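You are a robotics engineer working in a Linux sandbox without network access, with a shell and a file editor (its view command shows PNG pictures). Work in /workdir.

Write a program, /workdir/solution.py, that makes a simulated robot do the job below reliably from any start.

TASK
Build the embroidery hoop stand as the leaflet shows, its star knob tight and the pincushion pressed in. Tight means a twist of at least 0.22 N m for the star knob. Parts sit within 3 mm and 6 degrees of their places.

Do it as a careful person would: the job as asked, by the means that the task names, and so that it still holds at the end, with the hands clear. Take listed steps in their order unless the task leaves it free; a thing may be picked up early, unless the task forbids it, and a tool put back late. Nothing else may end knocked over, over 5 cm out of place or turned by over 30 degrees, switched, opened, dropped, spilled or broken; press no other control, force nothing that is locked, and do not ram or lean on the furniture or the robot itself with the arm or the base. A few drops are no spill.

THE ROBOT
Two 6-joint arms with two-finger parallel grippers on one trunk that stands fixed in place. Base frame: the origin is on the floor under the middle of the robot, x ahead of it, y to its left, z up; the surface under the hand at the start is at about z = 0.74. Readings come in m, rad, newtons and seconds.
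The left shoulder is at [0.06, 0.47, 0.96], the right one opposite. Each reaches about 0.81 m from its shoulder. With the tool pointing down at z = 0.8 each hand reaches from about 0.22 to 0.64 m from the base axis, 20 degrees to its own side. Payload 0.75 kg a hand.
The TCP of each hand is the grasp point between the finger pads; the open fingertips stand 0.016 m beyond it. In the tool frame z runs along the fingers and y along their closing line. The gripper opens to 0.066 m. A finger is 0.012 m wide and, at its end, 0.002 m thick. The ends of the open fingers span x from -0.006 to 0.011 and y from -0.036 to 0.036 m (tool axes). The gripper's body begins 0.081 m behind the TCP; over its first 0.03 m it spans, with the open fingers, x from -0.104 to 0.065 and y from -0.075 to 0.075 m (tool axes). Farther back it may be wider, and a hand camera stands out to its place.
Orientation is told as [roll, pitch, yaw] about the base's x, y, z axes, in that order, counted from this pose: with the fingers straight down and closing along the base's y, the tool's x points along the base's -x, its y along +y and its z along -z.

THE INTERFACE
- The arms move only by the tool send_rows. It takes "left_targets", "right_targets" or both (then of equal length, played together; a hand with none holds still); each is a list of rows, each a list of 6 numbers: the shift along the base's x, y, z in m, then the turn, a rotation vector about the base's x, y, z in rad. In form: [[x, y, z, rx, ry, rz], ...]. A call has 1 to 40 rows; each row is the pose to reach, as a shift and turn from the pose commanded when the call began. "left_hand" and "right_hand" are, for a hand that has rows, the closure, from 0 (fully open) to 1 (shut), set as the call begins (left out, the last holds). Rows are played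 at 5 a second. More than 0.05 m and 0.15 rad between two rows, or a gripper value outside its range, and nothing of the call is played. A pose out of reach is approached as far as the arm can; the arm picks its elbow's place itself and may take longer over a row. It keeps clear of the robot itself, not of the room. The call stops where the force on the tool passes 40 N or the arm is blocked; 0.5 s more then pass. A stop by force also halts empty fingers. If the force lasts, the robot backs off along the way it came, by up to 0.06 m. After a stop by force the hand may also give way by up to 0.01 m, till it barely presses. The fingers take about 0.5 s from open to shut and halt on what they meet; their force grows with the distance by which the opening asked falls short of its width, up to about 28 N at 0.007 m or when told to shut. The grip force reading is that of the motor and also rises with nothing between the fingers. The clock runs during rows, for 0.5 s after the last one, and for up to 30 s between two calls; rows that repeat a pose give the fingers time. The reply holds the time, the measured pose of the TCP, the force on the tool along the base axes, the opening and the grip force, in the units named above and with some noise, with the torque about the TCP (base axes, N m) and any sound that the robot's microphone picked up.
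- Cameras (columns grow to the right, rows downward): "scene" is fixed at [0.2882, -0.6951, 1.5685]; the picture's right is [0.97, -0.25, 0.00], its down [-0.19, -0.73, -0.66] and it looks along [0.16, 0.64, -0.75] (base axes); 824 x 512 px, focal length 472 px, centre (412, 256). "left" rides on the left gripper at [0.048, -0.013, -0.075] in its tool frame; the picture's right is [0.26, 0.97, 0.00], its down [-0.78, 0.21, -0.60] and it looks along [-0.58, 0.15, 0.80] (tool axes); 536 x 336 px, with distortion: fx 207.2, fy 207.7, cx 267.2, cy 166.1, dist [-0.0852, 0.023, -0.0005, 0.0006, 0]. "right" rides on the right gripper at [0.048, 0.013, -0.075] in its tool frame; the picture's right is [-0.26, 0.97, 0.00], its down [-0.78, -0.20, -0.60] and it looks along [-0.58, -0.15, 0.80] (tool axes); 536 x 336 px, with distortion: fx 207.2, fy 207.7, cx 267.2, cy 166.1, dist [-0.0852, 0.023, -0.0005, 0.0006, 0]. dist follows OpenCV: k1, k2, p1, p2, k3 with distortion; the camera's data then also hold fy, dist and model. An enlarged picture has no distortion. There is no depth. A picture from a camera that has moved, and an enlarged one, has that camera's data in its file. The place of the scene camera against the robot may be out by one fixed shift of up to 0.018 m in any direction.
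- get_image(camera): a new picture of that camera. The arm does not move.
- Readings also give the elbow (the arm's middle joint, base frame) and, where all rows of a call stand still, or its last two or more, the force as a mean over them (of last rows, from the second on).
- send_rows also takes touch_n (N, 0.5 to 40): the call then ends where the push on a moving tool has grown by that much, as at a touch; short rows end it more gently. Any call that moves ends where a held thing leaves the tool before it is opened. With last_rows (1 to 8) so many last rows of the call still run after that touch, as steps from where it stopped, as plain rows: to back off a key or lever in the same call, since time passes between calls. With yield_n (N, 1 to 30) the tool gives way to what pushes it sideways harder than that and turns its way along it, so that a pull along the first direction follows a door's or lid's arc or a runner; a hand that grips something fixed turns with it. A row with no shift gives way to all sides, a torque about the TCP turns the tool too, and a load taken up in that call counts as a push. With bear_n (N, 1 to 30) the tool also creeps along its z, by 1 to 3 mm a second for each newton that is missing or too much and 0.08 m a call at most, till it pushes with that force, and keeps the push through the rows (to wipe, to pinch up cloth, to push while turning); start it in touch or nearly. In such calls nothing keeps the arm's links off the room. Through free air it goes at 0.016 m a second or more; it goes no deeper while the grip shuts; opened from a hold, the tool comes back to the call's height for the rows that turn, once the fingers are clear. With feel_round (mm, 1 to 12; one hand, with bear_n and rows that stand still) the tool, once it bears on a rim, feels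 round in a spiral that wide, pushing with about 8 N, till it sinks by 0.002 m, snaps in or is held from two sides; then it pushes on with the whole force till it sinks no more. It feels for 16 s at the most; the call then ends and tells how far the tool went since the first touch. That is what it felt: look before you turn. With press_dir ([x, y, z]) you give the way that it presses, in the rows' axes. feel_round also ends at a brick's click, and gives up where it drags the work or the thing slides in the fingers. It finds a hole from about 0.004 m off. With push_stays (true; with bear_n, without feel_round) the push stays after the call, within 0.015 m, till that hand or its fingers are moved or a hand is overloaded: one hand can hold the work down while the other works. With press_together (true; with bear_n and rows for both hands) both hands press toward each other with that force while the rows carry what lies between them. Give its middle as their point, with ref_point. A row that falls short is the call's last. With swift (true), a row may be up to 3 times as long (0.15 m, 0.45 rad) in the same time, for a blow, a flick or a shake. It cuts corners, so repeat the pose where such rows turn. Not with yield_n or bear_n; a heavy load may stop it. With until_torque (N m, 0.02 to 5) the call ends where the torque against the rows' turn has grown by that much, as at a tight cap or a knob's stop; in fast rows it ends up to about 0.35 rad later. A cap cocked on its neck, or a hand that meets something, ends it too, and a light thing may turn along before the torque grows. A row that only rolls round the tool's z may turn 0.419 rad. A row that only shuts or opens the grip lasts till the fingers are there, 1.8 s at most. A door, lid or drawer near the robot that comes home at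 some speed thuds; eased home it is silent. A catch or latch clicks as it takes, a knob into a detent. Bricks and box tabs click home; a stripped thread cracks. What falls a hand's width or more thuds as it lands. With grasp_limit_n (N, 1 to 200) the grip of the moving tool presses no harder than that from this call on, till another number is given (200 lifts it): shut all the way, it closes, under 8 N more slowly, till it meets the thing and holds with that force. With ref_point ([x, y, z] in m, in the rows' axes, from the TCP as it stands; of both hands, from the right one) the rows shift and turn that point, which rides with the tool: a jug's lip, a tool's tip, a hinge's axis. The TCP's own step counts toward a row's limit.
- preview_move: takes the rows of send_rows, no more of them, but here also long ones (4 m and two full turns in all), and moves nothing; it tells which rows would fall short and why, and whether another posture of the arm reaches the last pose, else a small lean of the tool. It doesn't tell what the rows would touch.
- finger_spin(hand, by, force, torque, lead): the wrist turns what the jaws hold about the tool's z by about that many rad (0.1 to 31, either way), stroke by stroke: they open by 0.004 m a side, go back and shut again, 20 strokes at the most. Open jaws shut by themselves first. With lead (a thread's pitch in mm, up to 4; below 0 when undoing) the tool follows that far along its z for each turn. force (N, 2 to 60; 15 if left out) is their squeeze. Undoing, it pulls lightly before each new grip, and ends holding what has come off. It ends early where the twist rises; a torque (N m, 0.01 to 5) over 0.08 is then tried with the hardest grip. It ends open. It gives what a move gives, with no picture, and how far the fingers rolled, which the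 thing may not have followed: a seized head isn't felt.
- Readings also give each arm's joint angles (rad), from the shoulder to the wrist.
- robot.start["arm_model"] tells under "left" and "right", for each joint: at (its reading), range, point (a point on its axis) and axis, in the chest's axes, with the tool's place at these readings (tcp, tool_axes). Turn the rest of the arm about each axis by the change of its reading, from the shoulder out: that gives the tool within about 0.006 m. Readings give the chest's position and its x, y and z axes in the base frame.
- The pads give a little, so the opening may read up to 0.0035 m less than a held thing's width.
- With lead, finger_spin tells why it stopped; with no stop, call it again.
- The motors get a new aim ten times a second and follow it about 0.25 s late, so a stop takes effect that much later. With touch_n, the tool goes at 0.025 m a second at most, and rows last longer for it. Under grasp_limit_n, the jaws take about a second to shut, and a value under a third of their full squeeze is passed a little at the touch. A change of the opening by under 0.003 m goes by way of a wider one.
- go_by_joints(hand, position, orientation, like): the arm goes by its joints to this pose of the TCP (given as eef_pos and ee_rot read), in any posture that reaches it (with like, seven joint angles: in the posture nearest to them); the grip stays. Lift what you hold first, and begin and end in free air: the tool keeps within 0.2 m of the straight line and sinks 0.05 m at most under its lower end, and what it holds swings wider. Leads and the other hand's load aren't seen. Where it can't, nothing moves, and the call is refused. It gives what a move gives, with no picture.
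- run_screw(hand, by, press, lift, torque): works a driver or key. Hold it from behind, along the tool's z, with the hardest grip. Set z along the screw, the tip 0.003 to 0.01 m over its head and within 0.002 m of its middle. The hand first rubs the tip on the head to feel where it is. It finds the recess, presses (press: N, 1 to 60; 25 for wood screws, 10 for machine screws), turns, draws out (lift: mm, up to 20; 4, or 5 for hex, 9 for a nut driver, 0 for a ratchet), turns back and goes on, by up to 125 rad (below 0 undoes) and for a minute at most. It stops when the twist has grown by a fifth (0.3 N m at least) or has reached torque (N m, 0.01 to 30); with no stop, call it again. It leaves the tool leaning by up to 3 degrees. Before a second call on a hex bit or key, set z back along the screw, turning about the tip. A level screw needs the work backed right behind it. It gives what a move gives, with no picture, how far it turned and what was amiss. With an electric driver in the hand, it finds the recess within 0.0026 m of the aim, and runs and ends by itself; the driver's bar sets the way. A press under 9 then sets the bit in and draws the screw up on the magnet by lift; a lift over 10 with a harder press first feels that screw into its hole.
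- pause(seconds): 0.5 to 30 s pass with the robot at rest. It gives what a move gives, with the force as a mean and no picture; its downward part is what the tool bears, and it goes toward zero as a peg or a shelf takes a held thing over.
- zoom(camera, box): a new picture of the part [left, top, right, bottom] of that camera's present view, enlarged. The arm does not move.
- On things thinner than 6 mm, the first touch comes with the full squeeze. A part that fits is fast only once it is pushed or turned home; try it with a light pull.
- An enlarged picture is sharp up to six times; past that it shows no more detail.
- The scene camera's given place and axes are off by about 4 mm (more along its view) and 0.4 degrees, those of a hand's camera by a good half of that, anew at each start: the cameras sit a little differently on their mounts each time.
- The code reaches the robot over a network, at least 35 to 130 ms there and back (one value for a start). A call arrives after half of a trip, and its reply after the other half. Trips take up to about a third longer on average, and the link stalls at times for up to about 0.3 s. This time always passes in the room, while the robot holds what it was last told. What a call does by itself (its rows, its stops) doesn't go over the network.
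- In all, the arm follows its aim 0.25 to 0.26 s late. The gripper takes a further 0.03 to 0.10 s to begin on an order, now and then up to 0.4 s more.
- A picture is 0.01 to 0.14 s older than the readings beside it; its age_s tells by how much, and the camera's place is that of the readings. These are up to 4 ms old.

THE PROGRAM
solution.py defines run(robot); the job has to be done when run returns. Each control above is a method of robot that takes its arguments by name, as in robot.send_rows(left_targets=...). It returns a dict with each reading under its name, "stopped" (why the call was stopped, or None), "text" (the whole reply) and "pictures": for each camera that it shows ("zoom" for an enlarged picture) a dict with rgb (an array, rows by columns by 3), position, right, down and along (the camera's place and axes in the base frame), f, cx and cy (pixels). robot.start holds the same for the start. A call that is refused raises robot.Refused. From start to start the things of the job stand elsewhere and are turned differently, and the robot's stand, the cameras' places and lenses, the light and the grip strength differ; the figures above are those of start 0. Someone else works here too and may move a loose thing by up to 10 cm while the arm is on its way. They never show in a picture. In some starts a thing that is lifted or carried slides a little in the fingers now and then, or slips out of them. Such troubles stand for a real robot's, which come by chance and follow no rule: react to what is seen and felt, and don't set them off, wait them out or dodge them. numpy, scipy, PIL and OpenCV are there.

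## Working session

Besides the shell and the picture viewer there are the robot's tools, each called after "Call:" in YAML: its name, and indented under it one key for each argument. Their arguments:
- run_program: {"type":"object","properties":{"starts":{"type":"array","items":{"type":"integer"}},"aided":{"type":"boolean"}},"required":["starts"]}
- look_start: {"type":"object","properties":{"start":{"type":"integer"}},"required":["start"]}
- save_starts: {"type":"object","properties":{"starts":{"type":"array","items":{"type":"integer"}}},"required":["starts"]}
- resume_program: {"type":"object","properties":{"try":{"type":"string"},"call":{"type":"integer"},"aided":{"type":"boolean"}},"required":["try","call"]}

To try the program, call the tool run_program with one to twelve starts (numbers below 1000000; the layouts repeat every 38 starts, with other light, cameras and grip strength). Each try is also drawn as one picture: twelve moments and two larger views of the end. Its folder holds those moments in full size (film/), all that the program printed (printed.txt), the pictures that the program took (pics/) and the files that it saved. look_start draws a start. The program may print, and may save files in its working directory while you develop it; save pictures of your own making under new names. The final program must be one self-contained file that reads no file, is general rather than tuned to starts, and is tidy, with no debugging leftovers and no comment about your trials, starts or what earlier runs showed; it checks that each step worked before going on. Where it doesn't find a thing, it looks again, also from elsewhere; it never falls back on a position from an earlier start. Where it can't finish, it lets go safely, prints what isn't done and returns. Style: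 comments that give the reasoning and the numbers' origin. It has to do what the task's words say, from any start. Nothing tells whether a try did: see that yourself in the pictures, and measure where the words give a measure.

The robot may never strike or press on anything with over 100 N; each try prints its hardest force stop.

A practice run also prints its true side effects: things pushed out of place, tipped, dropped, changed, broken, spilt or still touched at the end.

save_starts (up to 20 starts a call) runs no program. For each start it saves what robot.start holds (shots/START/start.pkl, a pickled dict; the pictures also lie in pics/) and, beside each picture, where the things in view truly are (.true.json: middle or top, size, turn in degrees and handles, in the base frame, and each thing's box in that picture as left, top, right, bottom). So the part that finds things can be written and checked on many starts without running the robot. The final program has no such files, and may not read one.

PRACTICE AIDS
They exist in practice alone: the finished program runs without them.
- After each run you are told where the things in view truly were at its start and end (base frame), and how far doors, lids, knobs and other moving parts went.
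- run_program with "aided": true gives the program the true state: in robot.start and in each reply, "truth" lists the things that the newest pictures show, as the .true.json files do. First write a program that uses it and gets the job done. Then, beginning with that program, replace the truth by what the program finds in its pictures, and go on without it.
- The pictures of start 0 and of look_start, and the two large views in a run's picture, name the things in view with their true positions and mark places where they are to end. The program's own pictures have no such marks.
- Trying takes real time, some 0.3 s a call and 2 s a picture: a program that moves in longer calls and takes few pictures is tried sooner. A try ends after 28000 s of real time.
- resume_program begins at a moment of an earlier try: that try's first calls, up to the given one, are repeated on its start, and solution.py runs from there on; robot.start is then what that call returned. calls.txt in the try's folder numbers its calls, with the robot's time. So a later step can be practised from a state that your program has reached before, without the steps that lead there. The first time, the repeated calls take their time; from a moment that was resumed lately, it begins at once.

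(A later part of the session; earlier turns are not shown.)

```bash
cd /workdir; cat src/j_work.py
```

```text
# ---------------------------------------------------------------- handling

class Handler(Planner):
    """Picks things up, sets them down and fits them on, going by what the hands' cameras see."""

    def __init__(self, robot):
        super().__init__(robot)
        self.subject = None  # the thing that a hand last went for

    def offset(self, part, seat):
        """The twist from the seat to where the part is."""
        return twist_between(nearest_alike(part, seat.T, part.T), part.T)

    def find_lobes(self, part, views):
        """If the part is the knob, turn it to where its five lobes are seen."""
        before = part.local

        def share(local):
            part.local = local
            return Fit(views, [part], {part: spread(1, 0.3, 2)}, self.blockers, (2.5, 1.2, 0.8)).support(part)[0]

        if part.name == "knob":
            part.local = max((before @ upright(0, yaw * DEG) for yaw in range(0, 72, 8)), key=share)

    def glance(self, hand, part):
        """Look at a part, and at what carries it, with the hand that is about to take it."""
        root = part.chain()[-1]
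        family, before, radius = self.family(root), root.local, root.shape.radius
        points = np.vstack([root.points, part.points])
        view = self.snap(hand.camera, root.centre + (points - root.centre) * (1 + 12 * MM / radius))
        sigma = 3 * MM / radius / DEG
        doubt = spread(2, 0.2, sigma, 0.3) if tilt_of(root.T) < 1 * DEG else spread(2, sigma / 2)
        search([view], family, root, doubt * 1.5, self.blockers)
        if part is not root:
            self.find_lobes(part, [view])
        fit = Fit([view], family, {hand: hand.uncertainty(hand.q), root: doubt}, self.blockers, (2.5, 1.2, 0.6), {root: before})
        #D show(fit, [view], ''); log('   glance', part.name, np.array(fit.support(*family) + fit.support(part)) * [100, 1, 100, 1], 'drift', twist_between(hand.truly(hand.q, hand.errors), hand.T) / spread(1, 1), 'moved', twist_between(before, root.local) / spread(1, 1))
        # Two things that bear each other out need not be as plain as one alone.
        for body, seen in ((root, family), (part, [part])):
            if fit.support(*seen)[0] < body.plain * (1 if part is root else 0.7):
                root.local = before
                raise Moved(body)
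        hand.believe()

    def hover(self, hand, part, tool, openings):
        """Bring the fingers to just short of this pose at the part, as far open as there is room for.

        Gives the pose as corrected by a last look.
        """
        self.subject = part
        hold, out = inverse(part.T) @ tool, way_out(tool)
        clear = (part.points @ out).max() - carry(tool, TIPS) @ out + 12 * MM
        self.travel(hand, hand.raised(shifted(tool, out * clear), 15 * MM), **hand.jaws(OPEN))
        self.glance(hand, part)
        tool = nearest_alike(part, part.T, tool @ inverse(hold)) @ hold
        room = np.array([self.clearance(tool[None], gripper_skin(round(width / MM) + 3), self.standing(part))[0]
                         for width in openings])
        opening = openings[room > min(room.max() - 0.1 * MM, 0)].max()
        hand.line(shifted(tool, out * clear), **hand.jaws(opening))
        hand.line(shifted(tool, out * 5 * MM))
        return tool

    def pinch(self, part, move):
        """Shut the jaws on the part. Gives the tool pose that was aimed at."""
        hand, width = move.hand, move.grip.width
        tool = self.hover(hand, part, move.pick, width + np.array([10, 14, 18, 22]) * MM)
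        for _ in range(3):
            hand.approach(tool, TIPS)
            miss = twist_between(tool, hand.T)
            #D log('   at grip', miss / spread(1, 1), 'open %.0f' % (hand.width / MM))
            if length(miss[:2]) < 2 * MM and abs(miss[2]) < 1.2 * MM + 0.05 * part.shape.high[2]:
                break
        self.shut(part, move, tool)
        return tool

    def shut(self, part, move, tool):
        hand, width = move.hand, move.grip.width
        self.fumbles.append(tool)
        if length((hand.T - tool)[:3, 3]) > 5 * MM:
            raise Trouble(f"the fingers do not get round the {part.name}")
        hand.set_jaws(0)
        #D log('   gripped %.1f of %.1f' % (hand.width / MM, width / MM), twist_between(tool, hand.T) / spread(1, 1), 't', hand.reply['time_s'])
        if not -(3.5 * MM + 0.1 * width) < hand.width - width < 3 * MM:  # the pads give
            raise Trouble(f"the jaws shut to {hand.width / MM:.0f} mm on the {part.name}")
        self.fumbles.pop()

    def pick(self, part, move):
        self.hold(part, move, self.pinch(part, move))
        move.hand.rise(25 * MM, 6 * MM)

    def hold(self, part, move, tool):
        """Let the part ride in the hand that has shut on it at about this tool pose."""
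        hand, meant = move.hand, inverse(tool) @ part.T
        hand.held, hand.grip = part, move.grip
        part.attach(hand)
        part.local = shifted(part.local, (meant - part.local)[1, 3] * EY)  # the jaws centre it

    def face(self, taker, part):
        """Find a hand against the part in the other one. Against the black gripper that can fail: then the joints must do."""
        before, giver = taker.local, part.parent
        views = [self.snap(hand.camera, part.centre + 1.8 * (part.points - part.centre)) for hand in (giver, taker)]
        self.single_out(part, views[:1])
        seen, doubt = [part] + giver.tips + taker.tips, 1.5 * taker.uncertainty(taker.q)
        search(views, seen, taker, doubt, self.blockers, (6, 3, 3, 1.5, 0.8))
        fit = Fit(views, seen, {taker: doubt, part: spread(1.5, 2)}, self.blockers, (2.5, 1.2, 0.6))
        #D show(fit, views, ''); log('   face', fit.support(*seen, view=views[1]), fit.support(part), twist_between(before, taker.T) / spread(1, 1), doubt / spread(1, 1))
        if fit.support(*seen, view=views[1])[0] < 0.35:
            taker.local = before
        taker.believe()

    def turn_over(self, part):
        """Lift a part that lies on its head, and pass it from hand to hand."""
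        giving, taking = self.plan_turnover(part)
        giver, taker = giving.hand, taking.hand
        #D log('== turn over', part.name, giver.name, giving.cost, 'call', self.robot.calls, 't', self.robot.t)
        self.pick(part, giving)
        meant = giving.put @ part.local
        self.retire(taker)
        self.fly(giver, self.route(giver, giving.put))
        self.fly(taker, self.route(taker, taking.pick @ BACK_OFF), **taker.jaws(OPEN))
        self.face(taker, part)
        tool = nearest_alike(part, part.T, meant) @ inverse(meant) @ taking.pick
        taker.line(tool, 6 * MM)
        #D log('   at grip', twist_between(tool, taker.T) / spread(1, 1))
        self.shut(part, taking, tool)
        self.hold(part, taking, tool)
        giver.held = None
        giver.set_jaws(OPEN)
        giver.line(giver.T @ BACK_OFF)
        self.retire(giver)

    def let_go(self, hand, part):
        hand.set_jaws(hand.width + 14 * MM)
        top = max(body.points[:, 2].max() for body in self.family(part))
        hand.rise(top - carry(hand.T, TIPS)[2] + 15 * MM)

    def release(self, hand, onto=None):
        part, hand.held = hand.held, None
        part.attach(onto)
        self.let_go(hand, part)

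    def spot(self, hand, points):
        """Bring the other hand's camera to where it sees the points from the side."""
        spotter, middle = self.other(hand), points.mean(0)
        towards = np.arctan2(*(middle - spotter.shoulder)[1::-1])
        tools = [spotter.viewing(middle, towards + aside * DEG, tilt * DEG, distance)
                 for aside in range(-60, 61, 20) for tilt in (23, 38, 51) for distance in (0.2, 0.26, 0.32)]
        if unit(carry(inverse(spotter.T), middle) - spotter.camera.local[:3, 3]) @ SIGHT > 0.9:
            tools.append(spotter.T)
        tools = np.array(tools)
        eyes = (tools @ spotter.camera.local)[:, :3, 3]
        ways = unit(eyes - middle)
        cost = spotter.strain(tools) + 3 * length(eyes - middle) + ways[:, 2] \
            + (ways @ unit(hand.camera.T[:3, 3] - middle)) ** 2 + 0.3 * (length(eyes - spotter.camera.T[:3, 3]) > MM)
        cost[self.clearance(tools, gripper_skin(66), self.standing()) < 15 * MM] = np.inf
        best, least = None, np.inf
        for i in np.argsort(cost):
            if cost[i] < least and min(self.arms_apart(spotter, tools[i], shifted(hand.T, -drop * EZ)) for drop in (0, 0.07)) > 20 * MM:
                hidden = hidden_from(eyes[i], points, self.standing() + hand.pieces).mean()
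                if cost[i] + 2 * hidden < least:
                    best, least = tools[i], cost[i] + 2 * hidden
        #D log('   spot %.2f' % least, best is not None and (best @ spotter.camera.local)[:3, 3] - middle)
        if best is None:
            raise Trouble("there is no place to watch from")
        if length(twist_between(best, spotter.T)) > 1e-6:
            if min(self.arms_apart(spotter, tool) for tool in self.route(spotter, best)) < 10 * MM:
                self.retire(spotter)
            self.fly(spotter, self.route(spotter, best), **spotter.jaws(OPEN))

    def joint_points(self, part, seat, height):
        """Points round the lower end of the part, this high over its seat, and round what it is about to meet."""
        points = carry(seat.T, part.shape.points[part.shape.points[:, 2] < 25 * MM][::3]) + height * EZ
        return np.vstack([points + 10 * MM * EZ, points - 20 * MM * EZ])

    def single_out(self, part, views):
        """Search ever more widely for a part, until it is plainly seen."""
        self.find_lobes(part, views)
        before, best = part.local, (-1, None)
        for size in (2, 5, 10):
            sigma = spread(size, size * MM / min(part.shape.radius, 0.04) / DEG)
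            if size > 2 and part.parent in self.hands:
                sigma *= [1, 0.2, 1, 0.2, 1, 0.2]  # between the pads it can only slide and swing
            part.local = before
            search(views, [part], part, sigma, self.blockers, (3, 3, 2, 1.5, 0.8, 0.5)[2 * (size == 2):])
            share = Fit(views, [part], {part: spread(1.5, 3)}, self.blockers, (1.5, 0.8)).support(part)[0]
            if share > best[0] + 0.05:
                best = share, part.local
            if share > part.plain:
                break
        part.local = best[1]

    def watch(self, part, seat, wide=False, play=lying(1.5, 0.7)):
        """Find the part against what carries its seat, with both hands' cameras; play is how that may have shifted.

        A wide look also makes sure that all that is built so far is still in place.
        """
        ground = seat.chain()[-1]
        built = [body for body in self.family(ground) if body is not part]
        before = {body: body.local for body in (ground, part, *self.hands)}
        points = np.vstack([ground.points, part.points]) if wide else self.joint_points(part, seat, self.offset(part, seat)[2])
        points = np.vstack([points, points.mean(0) + grid(*[(-30 * MM, 30 * MM)] * 3)])
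        views = [self.snap(hand.camera, points) for hand in self.hands]
        free = {hand: hand.uncertainty(hand.q) if wide else spread(0.8, 0.15) for hand in self.hands} | {ground: play}
        search(views, built, ground, play * (2.5 if wide else 1.5), self.blockers)
        for hand, view in zip(self.hands, views) if wide else ():
            search([view], built, hand, free[hand], self.blockers, (2, 1.5, 0.8))
        fit = Fit(views, built, free, self.blockers, (2.5, 1.2, 0.6), before)
        if fit.support(*built)[0] < 0.75 * ground.plain:
            #D show(fit, views, ''); log('   ground lost', wide, fit.support(*built))
            for body, local in before.items():
                body.local = local
            if wide:
                raise Moved(ground)
            return self.watch(part, seat, True, 2 * play)
        self.single_out(part, views)
        free |= {body: spread(0.4, 0.7, 1.5, 0.15) for body in built[1:]} | {part: spread(1.5, 2)}
        fit = Fit(views, built + [part], free, self.blockers, (2, 1.2, 0.8, 0.5), before | {b: b.home for b in built[1:]})
        #D show(fit, views, ''); log('   watch', 'WIDE' * wide, 'off', self.offset(part, seat) / spread(1, 1), 'sup', np.array([fit.support(*b, view=v)[0] for b in ([part], built) for v in views]), 'slid %.1f' % (length(twist_between(before[ground], ground.local)[:3]) / MM), *['LOW %s %d/%d' % (b.name, 100 * fit.support(b)[0], fit.support(b)[1]) for b in built if fit.support(b)[0] < .5 and fit.support(b)[1] > 12], 'drift', *[twist_between(h.truly(h.q, h.errors), h.T)[:3] / MM for h in self.hands])
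        for hand in self.hands:
            hand.believe()
        if fit.support(part)[0] < 0.65 * part.plain:
            part.local = before[part]
            raise Trouble(f"the {part.name} is not seen where it should be")
        for body in built[1:] if wide and ground.name == "base" else ():
            share, visible = fit.support(body)
            if (0.55 * body.plain - share) * visible > 5:
                raise Moved(body)
        return self.offset(part, seat)

    def over(self, hand, seat, height):
        """The tool pose that holds the part this high straight above its seat."""
        return shifted(nearest_alike(hand.held, seat.T, hand.held.T), height * EZ) @ inverse(hand.held.local)

    def sink(self, hand, seat, height):
        """Let the part down along what guides it, in steps, as each millimetre past a jam adds a newton."""
        part, jams = hand.held, 0
        while jams < 2 and (above := self.offset(part, seat)[2] - height) > 2.5 * MM:
            goal = shifted(hand.T, -above / np.ceil(above / (11 * MM)) * EZ)
            hand.line(goal, 6 * MM)
            #D self.tell('sink %.1f' % (height / MM), hand, seat)
            if (hand.T - goal)[2, 3] > 2.5 * MM:
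                hand.wriggle(hand.by_wrist(hand.joints_for(goal), TIPS)[0], TIPS, 3 * MM)
                #D self.tell('sink wriggle', hand, seat)
                jams += 1

    def pass_gate(self, hand, seat, gate):
        """Get the held part past a tip or into a rim: aim and push; if it rests on the edge, rub it about."""
        part = hand.held

        def blocked():
            return self.offset(part, seat)[2] > gate - 2.2 * MM

        for attempt in range(7):
            if not blocked():
                return
            mouth = part.local[:3, 3]
            pressing = hand.approach(self.over(hand, seat, gate - 0.5 * MM), mouth, beyond=5 * MM)
            #D self.tell('peck %.1f' % (gate / MM), hand, seat)
            if blocked():
                hand.wriggle(pressing, mouth, 3 * MM)
                #D self.tell('wriggle', hand, seat)
            if blocked() and attempt % 2 and part.name not in FOLDS:  # its 8 N would swing a part held at one side
                hand.feel_round()
                #D self.tell('felt', hand, seat); log(told(hand.reply))
            self.watch(part, seat)
        raise Trouble(f"the {part.name} does not go on")

    def bring(self, part, move):
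        """Bring the held part to just above its first gate, in sight of both hands."""
        hand, seat = move.hand, move.seat
        # The first look is from above the post, as someone may have moved the base meanwhile.
        self.travel(hand, hand.raised(move.put, max(seat.headroom, TABLE_Z + 0.1 - seat.T[2, 3] - seat.short) + 4 * MM))
        self.spot(hand, self.joint_points(part, seat, seat.gates[0]))
        height = self.watch(part, seat, wide=True)[2]
        if length(self.offset(part, seat)[:2]) > 8 * MM:
            hand.line(self.over(hand, seat, max(height, seat.gates[0] + 10 * MM)))
        hand.line(self.over(hand, seat, seat.gates[0] + 5 * MM))
        #D self.tell('hover', hand, seat)
        self.watch(part, seat)

    def insert(self, hand, seat):
        part = hand.held
        for _ in range(3):
            for gate in seat.gates:
                self.sink(hand, seat, gate + 5 * MM)
                self.pass_gate(hand, seat, gate)
            self.sink(hand, seat, seat.short)
            # Once it is well past its last gate, it drops home when let go.
            if self.offset(part, seat)[2] < seat.short + 2.5 * MM or self.watch(part, seat)[2] < seat.gates[-1] - 4 * MM:
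                return
        raise Trouble(f"the {part.name} jams")

    def set_down(self, part, move):
        hand = move.hand
        self.travel(hand, hand.raised(move.put, 25 * MM))
        hand.line(self.over(hand, move.seat, -2 * MM), 6 * MM)
        #D self.tell('down', hand, move.seat)
        self.release(hand)
        part.local = upright((*part.T[:2, 3], move.seat.T[2, 3]), yaw_of(part.T))

    def shove(self, arm):
        hand, tool, shift = self.plan_shove(arm)
        #D log('== shove', arm.name, hand.name, shift / MM, 'call', self.robot.calls, 't', self.robot.t)
        tool = self.hover(hand, arm, tool, np.zeros(1))
        pressing = hand.approach(tool, TIPS, lift=7 * MM)
        #D log('   in slot', twist_between(tool, hand.T) / spread(1, 1))
        if (hand.T - tool)[2, 3] > 3 * MM:
            hand.wriggle(pressing, TIPS, 4 * MM)
        hand.line(shifted(tool, shift + 4 * MM * unit(shift * [1, 1, 0])), 3 * MM)  # the slot leaves 4 mm of play
        #D log('   shoved', twist_between(tool, hand.T) / spread(1, 1))
        hand.rise(0.04)
        arm.local = shifted(arm.T, shift)
        self.find_again(arm)

    def carry_out(self, part, move):
        #D move.hand and log('== carry', part.name, 'cost %.1f' % move.cost, move.hand.name, 'tilt %.0f' % (tilt_of(move.grip.hold @ pose(DOWN)) / DEG), 'from', part.T[:3, 3], 'to', move.seat.T[:3, 3], 'gates' * len(move.seat.gates[:1]), 'call', self.robot.calls, 't', self.robot.t)
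        hand, seat = move.hand, move.seat
        if move.cost > 20 and overturned(part):
            return self.turn_over(part)
        if move.cost > 8 and self.hemmed_in(part):
            return self.shove(part)
        if move.cost == np.inf:
            raise Lost(f"no hand gets the {part.name} to its place")
        if hand.held is None:
            self.pick(part, move)
        if seat.parent is None:
            return self.set_down(part, move)
        self.bring(part, move)
        try:
            self.insert(hand, seat)
        except Trouble:
            if hand.holds():  # else it may well have dropped home
                raise
        self.release(hand, seat.parent)
        self.check(hand, part, seat)

    def check(self, hand, part, seat, play=lying(1.5, 0.7)):
        """Look whether a part has gone home or hangs where it was let go; failing both, look from elsewhere."""
        home = nearest_alike(part, seat.T, part.T)
        for guess in (home, part.T):
            part.attach(seat.parent, guess)
            with contextlib.suppress(Trouble):
                return self.watch(part, seat, True, play)
        hand.rise(0.04)
        part.attach(seat.parent, home)
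        self.spot(hand, self.joint_points(part, seat, 0))
        return self.watch(part, seat, True, 2 * play)

    def recover(self, trouble):
        """Get the hands clear, and look for whatever is no longer known to be where it was."""
        for hand in self.hands:
            if hand.held and not hand.holds():
                hand.held.attach(None)
                hand.held = None
            if hand.held is None:
                hand.set_jaws(hand.width + 14 * MM)
            hand.anchor()
            if hand.T[2, 2] > -0.55 and hand.held is None:  # fingers that lie this flat have to draw back first
                hand.line(hand.T @ BACK_OFF)
                self.retire(hand)
            elif hand.T[2, 3] < TABLE_Z + 0.21:  # else it is above the finished stand already
                hand.rise(0.05)
        lost = trouble.body if isinstance(trouble, Moved) else self.subject.chain()[-1]
        if lost not in self.hands:
            self.find_again(lost)
        for hand in self.hands:
            if hand.held and lost.name != "base":  # it needs a fresh grip, or has to wait
                self.carry_out(hand.held, self.plan_aside(hand.held, ()))
```

```bash
cd /workdir; cat src/f_cell.py
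```

```text
# ---------------------------------------------------------------- two arms among things

@functools.lru_cache(None)
def gripper_skin(width):
    """Points all over the gripper (opening in mm), each with the clearance that it needs."""
    inside = grid(*[np.arange(a + 3 * MM, b, 14 * MM) for a, b in zip(PALM.low, PALM.high)])
    depth = -PALM.distance(inside)
    points = np.vstack([shape.points + EY * k * width / 2 * MM for k in (1, -1) for shape in FINGER_PIECES[k]]
                       + [PALM.points, inside[(depth > 0) & (depth < 14 * MM)]])
    size = np.select([points[:, 2:] > 0, points[:, 2:] > -40 * MM], [3 * MM, 7 * MM], 14 * MM)
    points = points[np.unique(np.c_[(points / size).round(), size], axis=0, return_index=True)[1]]
    z, x0, x1, _, y = FINGER[0]
    points = np.vstack([points, grid([x0, x1], [-width / 2 - y, width / 2 + y], [z]) * MM])
    return np.c_[points, np.interp(points[:, 2] / MM, [-80, -15, 14], [8, 2, 0.5]) * MM]


# Balls of about 45 mm radius that cover the gripper, for keeping the arms apart.
GRIPPER_BALLS = np.array([(0, 25, -15), (0, -25, -15), (10, 50, -85), (10, -50, -85), (35, 0, -85),
                          (-70, 0, -110), (0, 0, -140)]) * MM


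class Cell:
    """The two hands, the fixed camera and the things whose places are known."""

    def __init__(self, robot):
        self.robot = robot
        self.hands = []
        self.hands += [Hand(robot, side, self.hands) for side in ("left", "right")]
        self.scene = Body("scene", local=camera_pose(robot.start["pictures"]["scene"]))
        self.things, self.no_go = [], []
        self.astray = []  # a thing that is being looked for and what it carries, where they last were

    def other(self, hand):
        return self.hands[hand is self.hands[0]]

    @property
    def blockers(self):
        return self.things + self.hands[0].pieces + self.hands[1].pieces

    def snap(self, camera, points=None):
        """An enlarged picture that frames the points, or the camera's whole view."""
        lens = self.robot.start["pictures"][camera.name]
        size = np.array(lens["rgb"].shape[1::-1])
        middle, half = size / 2, size / 2
        if points is not None:
            Q = carry(inverse(camera.T), points)
            xy = Q[:, :2] / np.maximum(Q[:, 2:], 5 * MM)
            r2 = np.minimum((xy ** 2).sum(1, keepdims=True), 3)
            k1, k2 = lens.get("dist", (0, 0))[:2]
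            uv = np.clip(lens["f"] * xy * (1 + k1 * r2 + k2 * r2 ** 2) + [lens["cx"], lens["cy"]], 0, size)
            half = size / 2 * np.clip(1.15 * (np.ptp(uv, axis=0) / size).max(), 1 / 6, 1)
            middle = np.clip((uv.min(0) + uv.max(0)) / 2, half, size - half)
        box = [int(round(v)) for v in (*(middle - half), *(middle + half))]
        return View(self.robot.zoom(camera=camera.name, box=box)["pictures"]["zoom"], camera)

    def keep(self, view):
        """Make the view independent of where the arms go next."""
        for hand in self.hands:
            for piece in hand.pieces[view.camera is hand.camera:]:
                view.cover(piece.points)
            shoulder, elbow, wrist = hand.links(hand.q)
            limbs = [(shoulder - 0.2 * EZ, shoulder, 0.09), (shoulder, elbow, 0.055), (elbow, wrist, 0.045)]
            for a, b, radius in limbs if view.camera is not hand.camera else ():
                ball = radius * unit(grid(*[(-1, 0, 1)] * 3))
                view.cover(np.vstack([a + ball, b + ball]))
        if view.camera.parent:
            view.camera = Body(view.camera.name, local=view.camera.local, parent=Body("hand", local=view.camera.parent.T))
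        return view

    def all(self, name):
        return [body for body in self.things if body.name == name]

    def family(self, root):
        """A thing, followed by all that it carries."""
        return [root] + [body for body in self.things if root in body.chain()[1:]]

    def standing(self, *but):
        """The things that no hand holds."""
        return [body for body in self.things if not set(body.chain()) & {*but, *self.hands}]

    def skin(self, hand):
        skin = gripper_skin(round(hand.width / MM))
        if hand.held is None:
            return skin
        load = carry(hand.held.local, hand.held.shape.points[::2])
        return np.vstack([skin, np.c_[load, np.zeros(len(load))]])

    def clearance(self, tools, skin, bodies):
        """For each of a stack of tool poses, the room to spare round the skin (20 mm at most)."""
        P = carry(tools, skin[:, :3]).reshape(-1, 3)
        x, y, z = P.T.copy()
        room, least, most = z - TABLE_Z, P.min(0), P.max(0)
        for body in bodies + self.no_go + self.astray:
            points = body.points
            low, high = points.min(0) - 25 * MM, points.max(0) + 25 * MM
            if (low < most).all() and (high > least).all():
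                near = np.flatnonzero((z < high[2]) & (x > low[0]) & (x < high[0]) & (y > low[1]) & (y < high[1]))
                room[near] = np.minimum(room[near], body.distance(P[near]))
        return np.minimum((room.reshape(len(tools), -1) - skin[:, 3]).min(1), 20 * MM)

    def balls(self, hand, T):
        shoulder, elbow, wrist = hand.links(hand.joints(T))
        balls = [np.linspace(shoulder, elbow, 7), np.linspace(elbow, wrist, 7), carry(T, GRIPPER_BALLS)]
        if hand.held:
            shape = hand.held.shape
            core = shape.centre + (shape.points[::12] - shape.centre) * max(1 - 35 * MM / shape.radius, 0)
            balls.append(carry(T @ hand.held.local, core))
        return np.vstack(balls)

    def arms_apart(self, hand, T, other_T=None):
        other = self.other(hand)
        theirs = self.balls(other, other.T if other_T is None else other_T)
        return length(self.balls(hand, T)[:, None] - theirs).min() - 90 * MM

    def route(self, hand, T):
        """Poses that lead up, across above the tallest thing, and down to T."""
        skin = self.skin(hand)[:, :3]
        ceiling = max([TABLE_Z + 0.1] + [body.points[:, 2].max() for body in self.standing() + self.astray]) + 22 * MM

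        def climb(tool):
            lack = max(ceiling - (skin @ tool[2, :3]).min() - tool[2, 3], 0)
            return [hand.raised(tool, lift) for lift in np.linspace(0, lack, int(np.ceil(lack / 0.03)) + 1)]

        up, down = climb(hand.T), climb(T)[::-1]
        a, b = hand.joints_for(up[-1]), hand.joints_for(down[0])
        # Rows may shift 0.05 m and turn 0.15 rad; the joints' shares can add up.
        swivel = 10 * length(twist_between(hand.tool(a), hand.tool(a + (b - a) / 10))[3:])
        n = int(max(np.abs(b - a)[:3].max() / 0.09, swivel / 0.13)) + 1
        return up[1:] + [climb(hand.truly(q, hand.errors))[-1] for q in np.linspace(a, b, n + 1)[1:-1]] + down

    def travel(self, hand, T, **options):
        route = self.route(hand, T)
        if min(self.arms_apart(hand, tool) for tool in route) < min(20 * MM, self.arms_apart(hand, hand.T) - 5 * MM):
            self.retire(self.other(hand))
        self.fly(hand, route, **options)

    def fly(self, hand, route, **options):
        hand.drift = np.eye(4)
        hand.follow(route, **options)

    def retire(self, hand):
        """Draw the hand back towards its own shoulder, out of the other's way."""
        waist = np.clip(hand.q[0], -0.7, 0.7)
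        T = tool_pose(hand.shoulder + 0.24 * heading(waist) + 0.03 * EZ, waist - np.clip(hand.q[5], -1, 1), 0.2)
        self.fly(hand, self.route(hand, T))

    def unblock_scene(self, hand, points):
        """Fold the arm up where it hides the fewest of the points from the fixed camera."""
        eye, out = self.scene.T[:3, 3], np.sign(hand.shoulder[1])
        sights = unit(points - eye)

        def cost(T):
            aside = length(np.cross((self.balls(hand, T) - eye)[:, None], sights)).min(0)
            return (aside < 55 * MM).mean() + 0.01 * abs(hand.joints(T)[0])

        self.travel(hand, min((hand.tool(np.array([out * waist, lean, 1.55 - lean, 0, 1.4, 0]))
                               for waist in (0, 0.6, 1.2, 1.8) for lean in (-0.5, -0.2, 0.05)), key=cost))
```

```bash
cd /workdir; cat src/e_hand.py
```

```text
# ---------------------------------------------------------------- one arm

class Trouble(Exception):
    """A step did not go as meant; the text says how."""


class Moved(Trouble):
    """A thing is not where it was."""

    def __init__(self, body):
        super().__init__(f"the {body.name} is not where it was")
        self.body = body


class Lost(Exception):
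    """The job cannot go on; the text says why."""


OPEN = 0.066
TIPS = 16 * MM * EZ  # in the tool's axes
DOWN = np.diag([-1.0, 1, -1])  # the tool's axes at a reading of no turn
SIGHT = unit(np.array([-0.3, 0, 1]))  # a hand camera's line of sight just clear of the fingertips, in tool axes
UPPER_ARM, FOREARM, WRIST = 0.30585, 0.3, 0.1997  # from arm_model
# Joints here are: waist, lean of the upper arm, bend of the elbow, and the wrist's
# roll, pitch and roll. The limits are arm_model's, less room for corrections; the
# pitch keeps clear of zero, where the two rolls would fall in line.
LOWEST = np.array([-2.0, -1.0, 0.39, -2.6, 0.17, -2.95])
HIGHEST = np.array([2.0, 1.405, 2.6, 2.6, 2.12, 2.95])
# Friction makes a moving joint trail its aim by this much (rad, from steps each way).
BAND = np.array([5.5, 12, 8.5, 2, 1.5, 5]) * 1e-3
STIFFNESS = np.array([150, 330, 300, 60, 140, 21])  # N m/rad, from the joints' give under pressing
ELBOW_CRANK = 0.1955  # rad between the upper arm and the line from shoulder to elbow, from arm_model
SHOULDER, ROLL = np.eye(6)[[1, 5]]
FINE = [1, 3, 4, 5]  # see approach()


def tool_pose(at, bearing, tilt=0.0):
    """The fingers down, then swung by tilt towards the bearing, with the camera on the near side."""
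    return pose(turn(EZ * bearing) @ turn(-EY * tilt) @ DOWN, at)


def forearm_axes(waist, lean):
    return Rotation.from_euler("ZY", np.stack([waist, lean], -1)).as_matrix()


class Hand(Body):
    """An arm with its gripper and camera. Its pose is the best guess of where the tool truly is."""

    def __init__(self, robot, side, pair):
        super().__init__(side, PALM, margin=3 * MM)
        self.robot, self.pair = robot, pair
        start = robot.start
        self.shoulder = np.add(start["chest position"], start["arm_model"][side]["point"][1])
        self.fingers = [(k, Body("finger", shape, parent=self, margin=(0.7 + i) * MM))
                        for k, shapes in FINGER_PIECES.items() for i, shape in enumerate(shapes)]
        self.tips = [body for k, body in self.fingers if body.shape is FINGER_PIECES[k][0]]
        self.held = self.grip = None
        self.errors, self.doubt = np.zeros(22), np.eye(22)  # see flaws()
        self.drift = np.eye(4)  # what the last look showed beyond those errors
        self.command = None
        self.note(start)
        self.told_mount = inverse(self.T) @ camera_pose(start["pictures"][side])
        self.camera = Body(side, local=self.told_mount, parent=self)

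    @property
    def pieces(self):
        return [self] + [body for _, body in self.fingers]

    # Kinematics.

    def joints(self, T):
        """The joint angles for one tool pose or a stack of them, elbow up."""
        wrist = T[..., :3, 3] - WRIST * T[..., :3, 2] - self.shoulder
        waist = np.arctan2(wrist[..., 1], wrist[..., 0])
        bend = np.arccos(np.clip((length(wrist) ** 2 - UPPER_ARM ** 2 - FOREARM ** 2)
                                 / (2 * UPPER_ARM * FOREARM), -1, 1))
        lean = np.arctan2(length(wrist[..., :2]), wrist[..., 2]) \
            - np.arctan2(FOREARM * np.sin(bend), UPPER_ARM + FOREARM * np.cos(bend))
        M = forearm_axes(waist, lean + bend).swapaxes(-1, -2) @ T[..., :3, :3]
        return np.stack([waist, lean, bend, np.arctan2(M[..., 1, 2], M[..., 0, 2]),
                         np.arccos(np.clip(M[..., 2, 2], -1, 1)), np.arctan2(M[..., 2, 1], -M[..., 2, 0])], -1)

    def links(self, q):
        """The places of shoulder, elbow and wrist."""
        upper, fore = (np.sin(a) * heading(q[..., 0]) + np.cos(a) * EZ for a in (q[..., 1:2], q[..., 1:2] + q[..., 2:3]))
        return self.shoulder, self.shoulder + UPPER_ARM * upper, self.shoulder + UPPER_ARM * upper + FOREARM * fore

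    def tool(self, q):
        """The tool pose for one set of joint angles or a stack of them."""
        T = np.zeros(q.shape[:-1] + (4, 4)) + np.eye(4)
        T[..., :3, :3] = forearm_axes(q[..., 0], q[..., 1] + q[..., 2]) @ Rotation.from_euler("ZYZ", q[..., 3:]).as_matrix()
        return shifted(T, self.links(q)[2] + WRIST * T[..., :3, 2])

    def jacobian(self, q, pivot=(0, 0, 0)):
        """How each joint shifts and turns a point given in the tool's axes."""
        T = self.tool(q + 1e-5 * np.eye(7)[:, :6]) @ pose(at=pivot)
        return np.array([twist_between(T[6], moved) for moved in T[:6]]).T * 1e5

    def strain(self, T):
        """For a stack of tool poses, a cost that grows towards the joints' limits and the trunk, and is infinite beyond."""
        q = self.joints_for(T)
        room = np.c_[np.minimum(q - LOWEST, HIGHEST - q), np.ones(len(q))]
        near = (room.min(1) > 0) & (T[:, 0, 3] - 0.13 * T[:, 0, 2].clip(0) < 0.31)
        if near.any():
            P = carry(self.tool(q[near]), gripper_skin(66)[::4, :3])
            room[near, 6] = TRUNK.distance(P.reshape(-1, 3)).reshape(len(P), -1).min(1) - 14 * MM
        cost = np.maximum(1 - room / [0.3, 0.12, 0.45, 0.6, 0.38, 0.2, 0.015], 0) ** 2 @ [1, 2, 2, 1, 2, 2, 3]
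        return np.where(room.min(1) > 0, cost, np.inf)

    def raised(self, T, by):
        """Tool poses lifted by so much, and drawn in as far as the reach demands."""
        T = shifted(T, by * EZ)
        for _ in range(6):
            q = self.joints_for(T)
            excess = (UPPER_ARM + FOREARM) * (np.cos(q[..., 2] / 2) - np.cos(LOWEST[2] / 2))
            if excess.max() < 0.5 * MM:
                break
            T[..., :3, 3] -= heading(q[..., 0]) * np.maximum(excess, 0)[..., None]
        return T

    def viewing(self, target, bearing, tilt, distance):
        """The tool pose whose camera has the target in plain sight at this distance."""
        R = tool_pose(0, bearing, tilt)[:3, :3]
        return pose(R, target - R @ (self.camera.local[:3, 3] + distance * SIGHT))

    # From the readings to the true pose.

    def flaws(self, q, errors):
        """The stand's pose, the joints' misreadings at q, and the tool's seat on the wrist.

        The 22 errors count in their typical sizes. A joint misreads by its zero
        and by its give under the weight that it bears.
        """
        _, lean, bend, roll, pitch, _ = np.moveaxis(q, -1, 0)
        out, up = np.sin(lean + bend), np.cos(lean + bend)
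        give = errors[17:] * DEG
        misreading = errors[:6] * 2 * DEG + np.stack([
            0 * out, give[0] * np.sin(lean) + give[1] * out, give[2] * out,
            give[3] * out * np.sin(roll) * np.sin(pitch),
            give[4] * (up * np.sin(pitch) + out * np.cos(roll) * np.cos(pitch)), 0 * out], -1)
        stand = nudged(pose(at=self.shoulder), np.r_[errors[6:11], 0] * spread(14, 0.5, 0, 8)) @ pose(at=-self.shoulder)
        return stand, misreading, nudged(np.eye(4), errors[11:17] * spread(4, 1))

    @property
    def root(self):
        """Where the shoulder truly is."""
        return carry(self.flaws(self.q, self.errors)[0], self.shoulder)

    def truly(self, q, errors):
        stand, misreading, seat = self.flaws(q, errors)
        return stand @ self.tool(q + misreading) @ seat

    def joints_for(self, T):
        """The joints' readings at which the tool truly is at T (or at each of a stack)."""
        stand, _, seat = self.flaws(self.q, self.errors)
        q = self.joints(inverse(stand) @ T @ inverse(seat @ self.drift))
        return q - self.flaws(q - self.flaws(q, self.errors)[1], self.errors)[1]

    def effects(self, q):
        T = self.truly(q, self.errors)
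        return np.array([twist_between(T, self.truly(q, self.errors + step)) for step in np.eye(22) / 100]).T * 100

    def learn(self, q, seen, covariance):
        """One Kalman step on the errors; what they leave unexplained is about 0.7 mm and 0.2 degrees."""
        A = self.effects(q)
        gain = self.doubt @ A.T @ np.linalg.inv(A @ self.doubt @ A.T + covariance + np.diag(spread(0.7, 0.2) ** 2))
        self.errors = self.errors + gain @ twist_between(self.truly(q, self.errors), seen)
        self.doubt = self.doubt - gain @ A @ self.doubt

    def uncertainty(self, q):
        A = self.effects(q)
        return np.sqrt(np.diag(A @ self.doubt @ A.T) + spread(1.2, 0.35) ** 2)

    def pose_at(self, q):
        return self.truly(q, self.errors) @ self.drift

    def stand_at(self, q):
        self.q, self.local = q, self.pose_at(q)

    def place_at(self, read):
        """Angles are read in steps of 0.1 degree and places in steps of 0.1 mm: take both together."""
        steps = spread(0.1, 0.1)
        A = np.vstack([self.jacobian(self.angles) / steps[:, None], np.eye(6) / steps[3]])
        lack = np.r_[twist_between(self.tool(self.angles), read) / steps, np.zeros(6)]
        self.stand_at(self.angles + np.linalg.lstsq(A, lack, rcond=None)[0])

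    def believe(self):
        """Keep the pose that a fit has just given this hand."""
        self.drift = inverse(self.truly(self.q, self.errors)) @ self.local

    def note(self, reply):
        self.reply = reply
        self.width = float(np.clip(reply[self.name + "_gripper_width"], 0, OPEN))
        for k, finger in self.fingers:
            finger.local = pose(at=EY * k * self.width / 2)
        waist, lean, _, bend, roll, pitch, spin = reply[self.name + "_joint angles"]
        k = -np.sign(self.shoulder[1])  # the left arm counts like a mirror image of the right
        self.angles = np.array([k * waist, lean + ELBOW_CRANK, bend - ELBOW_CRANK, k * roll, pitch, k * spin])
        axes = Rotation.from_euler("xyz", reply[self.name + "_ee_rot"]).as_matrix() @ DOWN
        self.place_at(pose(axes, reply[self.name + "_eef_pos"]))

    # Moving.

    def aim(self, q, way=0):
        """The command that brings the joints to q against friction, and against their sag (rad, from steps each way)."""
        return self.tool(q + BAND * way - [0, 0.0065 + 0.02 * np.sin(q[1]), 0.01, 0, 0, 0])

    def anchor(self):
        """Rows count from the commanded pose, which is not told: command a known one, right here."""
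        self.command = self.aim(self.q)
        try:
            self.note(self.robot.go_by_joints(
                hand=self.name, position=self.command[:3, 3].tolist(), like=self.reply[self.name + "_joint angles"],
                orientation=Rotation.from_matrix(self.command[:3, :3] @ DOWN).as_euler("xyz").tolist()))
        except self.robot.Refused:
            #D log('anchor refused', traceback.format_exc()[-200:])
            self.command = self.tool(self.q)  # which it is after most stops

    def send(self, commands, may_stop=False, **options):
        """Play the commands, and tell whether the robot stopped them, as it may if so allowed."""
        if self.command is None:
            self.anchor()
        rows, last = [], self.command
        for T in commands:
            twist = twist_between(last, T)
            n = int(max(length(twist[:3]) / 0.048, length(twist[3:]) / 0.145)) + 1
            rows += [nudged(last, twist * (i + 1) / n) for i in range(n)]
            last = T
        while rows:
            twists = (twist_between(self.command, T) for T in rows[:40])
            batch = [twist.tolist() for twist in itertools.takewhile(lambda twist: length(twist[3:]) < 2.95, twists)]
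            self.note(self.robot.send_rows(**{self.name + "_targets": batch}, **options))
            self.command, rows, stopped = rows[len(batch) - 1], rows[len(batch):], self.reply["stopped"]
            #D dump('sent', self.name, self.joints(self.command), self.q, self.angles, self.reply[self.name + '_wrist_force'], self.reply[self.name + '_torque'], self.reply['stopped'], options); told(self.reply) and log('   TOLD', told(self.reply))
            if stopped or "bear_n" in options:  # the robot then resets the commands of both arms
                for hand in self.pair:
                    hand.command = None
            if self.held and not self.holds():
                raise Trouble(f"the {self.held.name} has slipped out of the fingers")
            if stopped and not may_stop:
                raise Trouble(f"the {self.name} arm stopped: {stopped}")
            if stopped:
                return True
        return False

    def drive(self, path, **options):
        """Take the joints along the path and let them settle; then slacken their aims, or they would creep on."""
        commands, last, way = [], self.q, 0
        for q in path:
            way = np.clip(way + (q - last) / 1e-3, -1, 1)
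            commands.append(self.aim(q, way))
            last = q
        if last[2] < 0.1 or abs(last[5]) > 3.08:
            raise Trouble(f"the {self.name} arm does not reach there")
        self.send(commands + commands[-1:] * 2 + [self.aim(last)], **options)
        if np.abs(self.q - last).max() > 0.12:  # far more than friction and load account for
            self.command = None
            raise Trouble(f"the {self.name} arm does not get there")

    def follow(self, path, **options):
        self.drive(self.joints_for(np.array(path)), **options)

    def line(self, T, step=10 * MM, **options):
        """Move straight to T, by about step a row and slowest at the end."""
        twist = twist_between(self.T, T)
        n = int(max(length(twist[:3]), 0.15 * length(twist[3:])) / step) + 2
        self.follow([nudged(self.T, twist * (1 - left ** 1.3)) for left in np.linspace(1, 0, n + 1)[1:]], **options)

    def rise(self, by, step=10 * MM, **options):
        self.line(self.raised(self.T, by), step, **options)

    def by_wrist(self, q, pivot):
        """Joint angles that put the pivot where q does while waist and elbow stay as they are, and the lean that costs."""
        J, step = self.jacobian(q, pivot), self.q - q
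        step[FINE] -= np.linalg.solve(J[[0, 1, 2, 5]][:, FINE], (J @ step)[[0, 1, 2, 5]])
        return q + step, length((J @ step)[3:])

    def approach(self, T, pivot=(0, 0, 0), beyond=0.0, lift=5 * MM):
        """Come down on T from just above it, and go on beyond; the pivot (tool's axes) lands within about 0.6 mm.

        The big joints stick and then jump by millimetres, the wrist hardly does. So
        waist and elbow stay stuck, the wrist aims, and the shoulder alone goes down.
        """
        ideal = self.joints_for(T)
        up = SHOULDER / self.jacobian(ideal, pivot)[2, 1]
        for tries_left in (2, 1, 0):
            q, lean = self.by_wrist(ideal, pivot)
            clear = self.q + SHOULDER * min((q + lift * up - self.q)[1], 0)
            if lean < 0.8 * DEG or not tries_left:
                break
            if (self.T - T)[2, 3] < 1.5 * MM:
                self.drive([self.q + lift * up])
            self.line(self.pose_at(ideal + lift * up))
        #D log('       approach lean %.2f after %d' % (lean / DEG, 2 - tries_left))
        q = ideal + (q - ideal) * min(2 * DEG / lean, 1)
        top = (clear - q)[1] / up[1]
        self.drive([clear] + [q + height * up for height in (top, *np.linspace(top, -beyond, int((top + beyond) / (3 * MM)) + 2))])
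        return q - beyond * up

    def wriggle(self, q, pivot, radius):
        """Keep bearing down as at q, while the wrist rubs the pivot round in a spiral."""
        steer = np.linalg.inv(self.jacobian(q, pivot)[[0, 1, 5], 3:])
        sizes = np.interp(np.arange(15), [0, 10, 14], [0.3, 1, 0])
        self.drive([q] + [q + np.r_[0, 0, 0, steer @ (size * (radius * heading(1.1 * k) + 1.5 * DEG * np.sin(1.7 * k) * EZ))]
                          for k, size in enumerate(sizes)])

    def feel_round(self):
        self.send([self.aim(self.q)] * 2, may_stop=True, bear_n=4, feel_round=4, press_dir=[0, 0, -1])

    def pressing(self, q, force):
        """The command that presses the fingers straight down at q; a mere shift would also push sideways."""
        give = -force * self.jacobian(q, TIPS)[2] / STIFFNESS
        return self.aim(q + give, np.clip(give / 2e-3, -1, 1))

    def push(self, force):
        self.send([self.pressing(self.q, force * min(k / 6, 1)) for k in range(1, 12)], may_stop=True)
        #D log('     push %d' % force, self.reply[self.name + '_wrist_force'], self.reply['stopped'], self.T[:3, 3] / MM)
        self.drive([self.q])

    def twist(self, q, by, force):
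        """Turn clockwise from q while bearing down."""
        self.send([self.pressing(q + roll * ROLL, force) for roll in np.linspace(0, by, int(by / 0.14) + 2)[1:]])

    def torque(self):
        """What resists a clockwise turn, the wrist's own friction included."""
        return -self.tool(self.q)[:3, 2] @ self.reply[self.name + "_torque"]

    def holds(self):
        return self.width > self.grip.width / 4

    def set_jaws(self, width):
        self.send([self.aim(self.q)] * 2, **self.jaws(width))

    def jaws(self, width):
        """The option that opens the jaws so far as a move begins."""
        return {self.name + "_hand": float(np.clip(1 - width / OPEN, 0, 1))}
```

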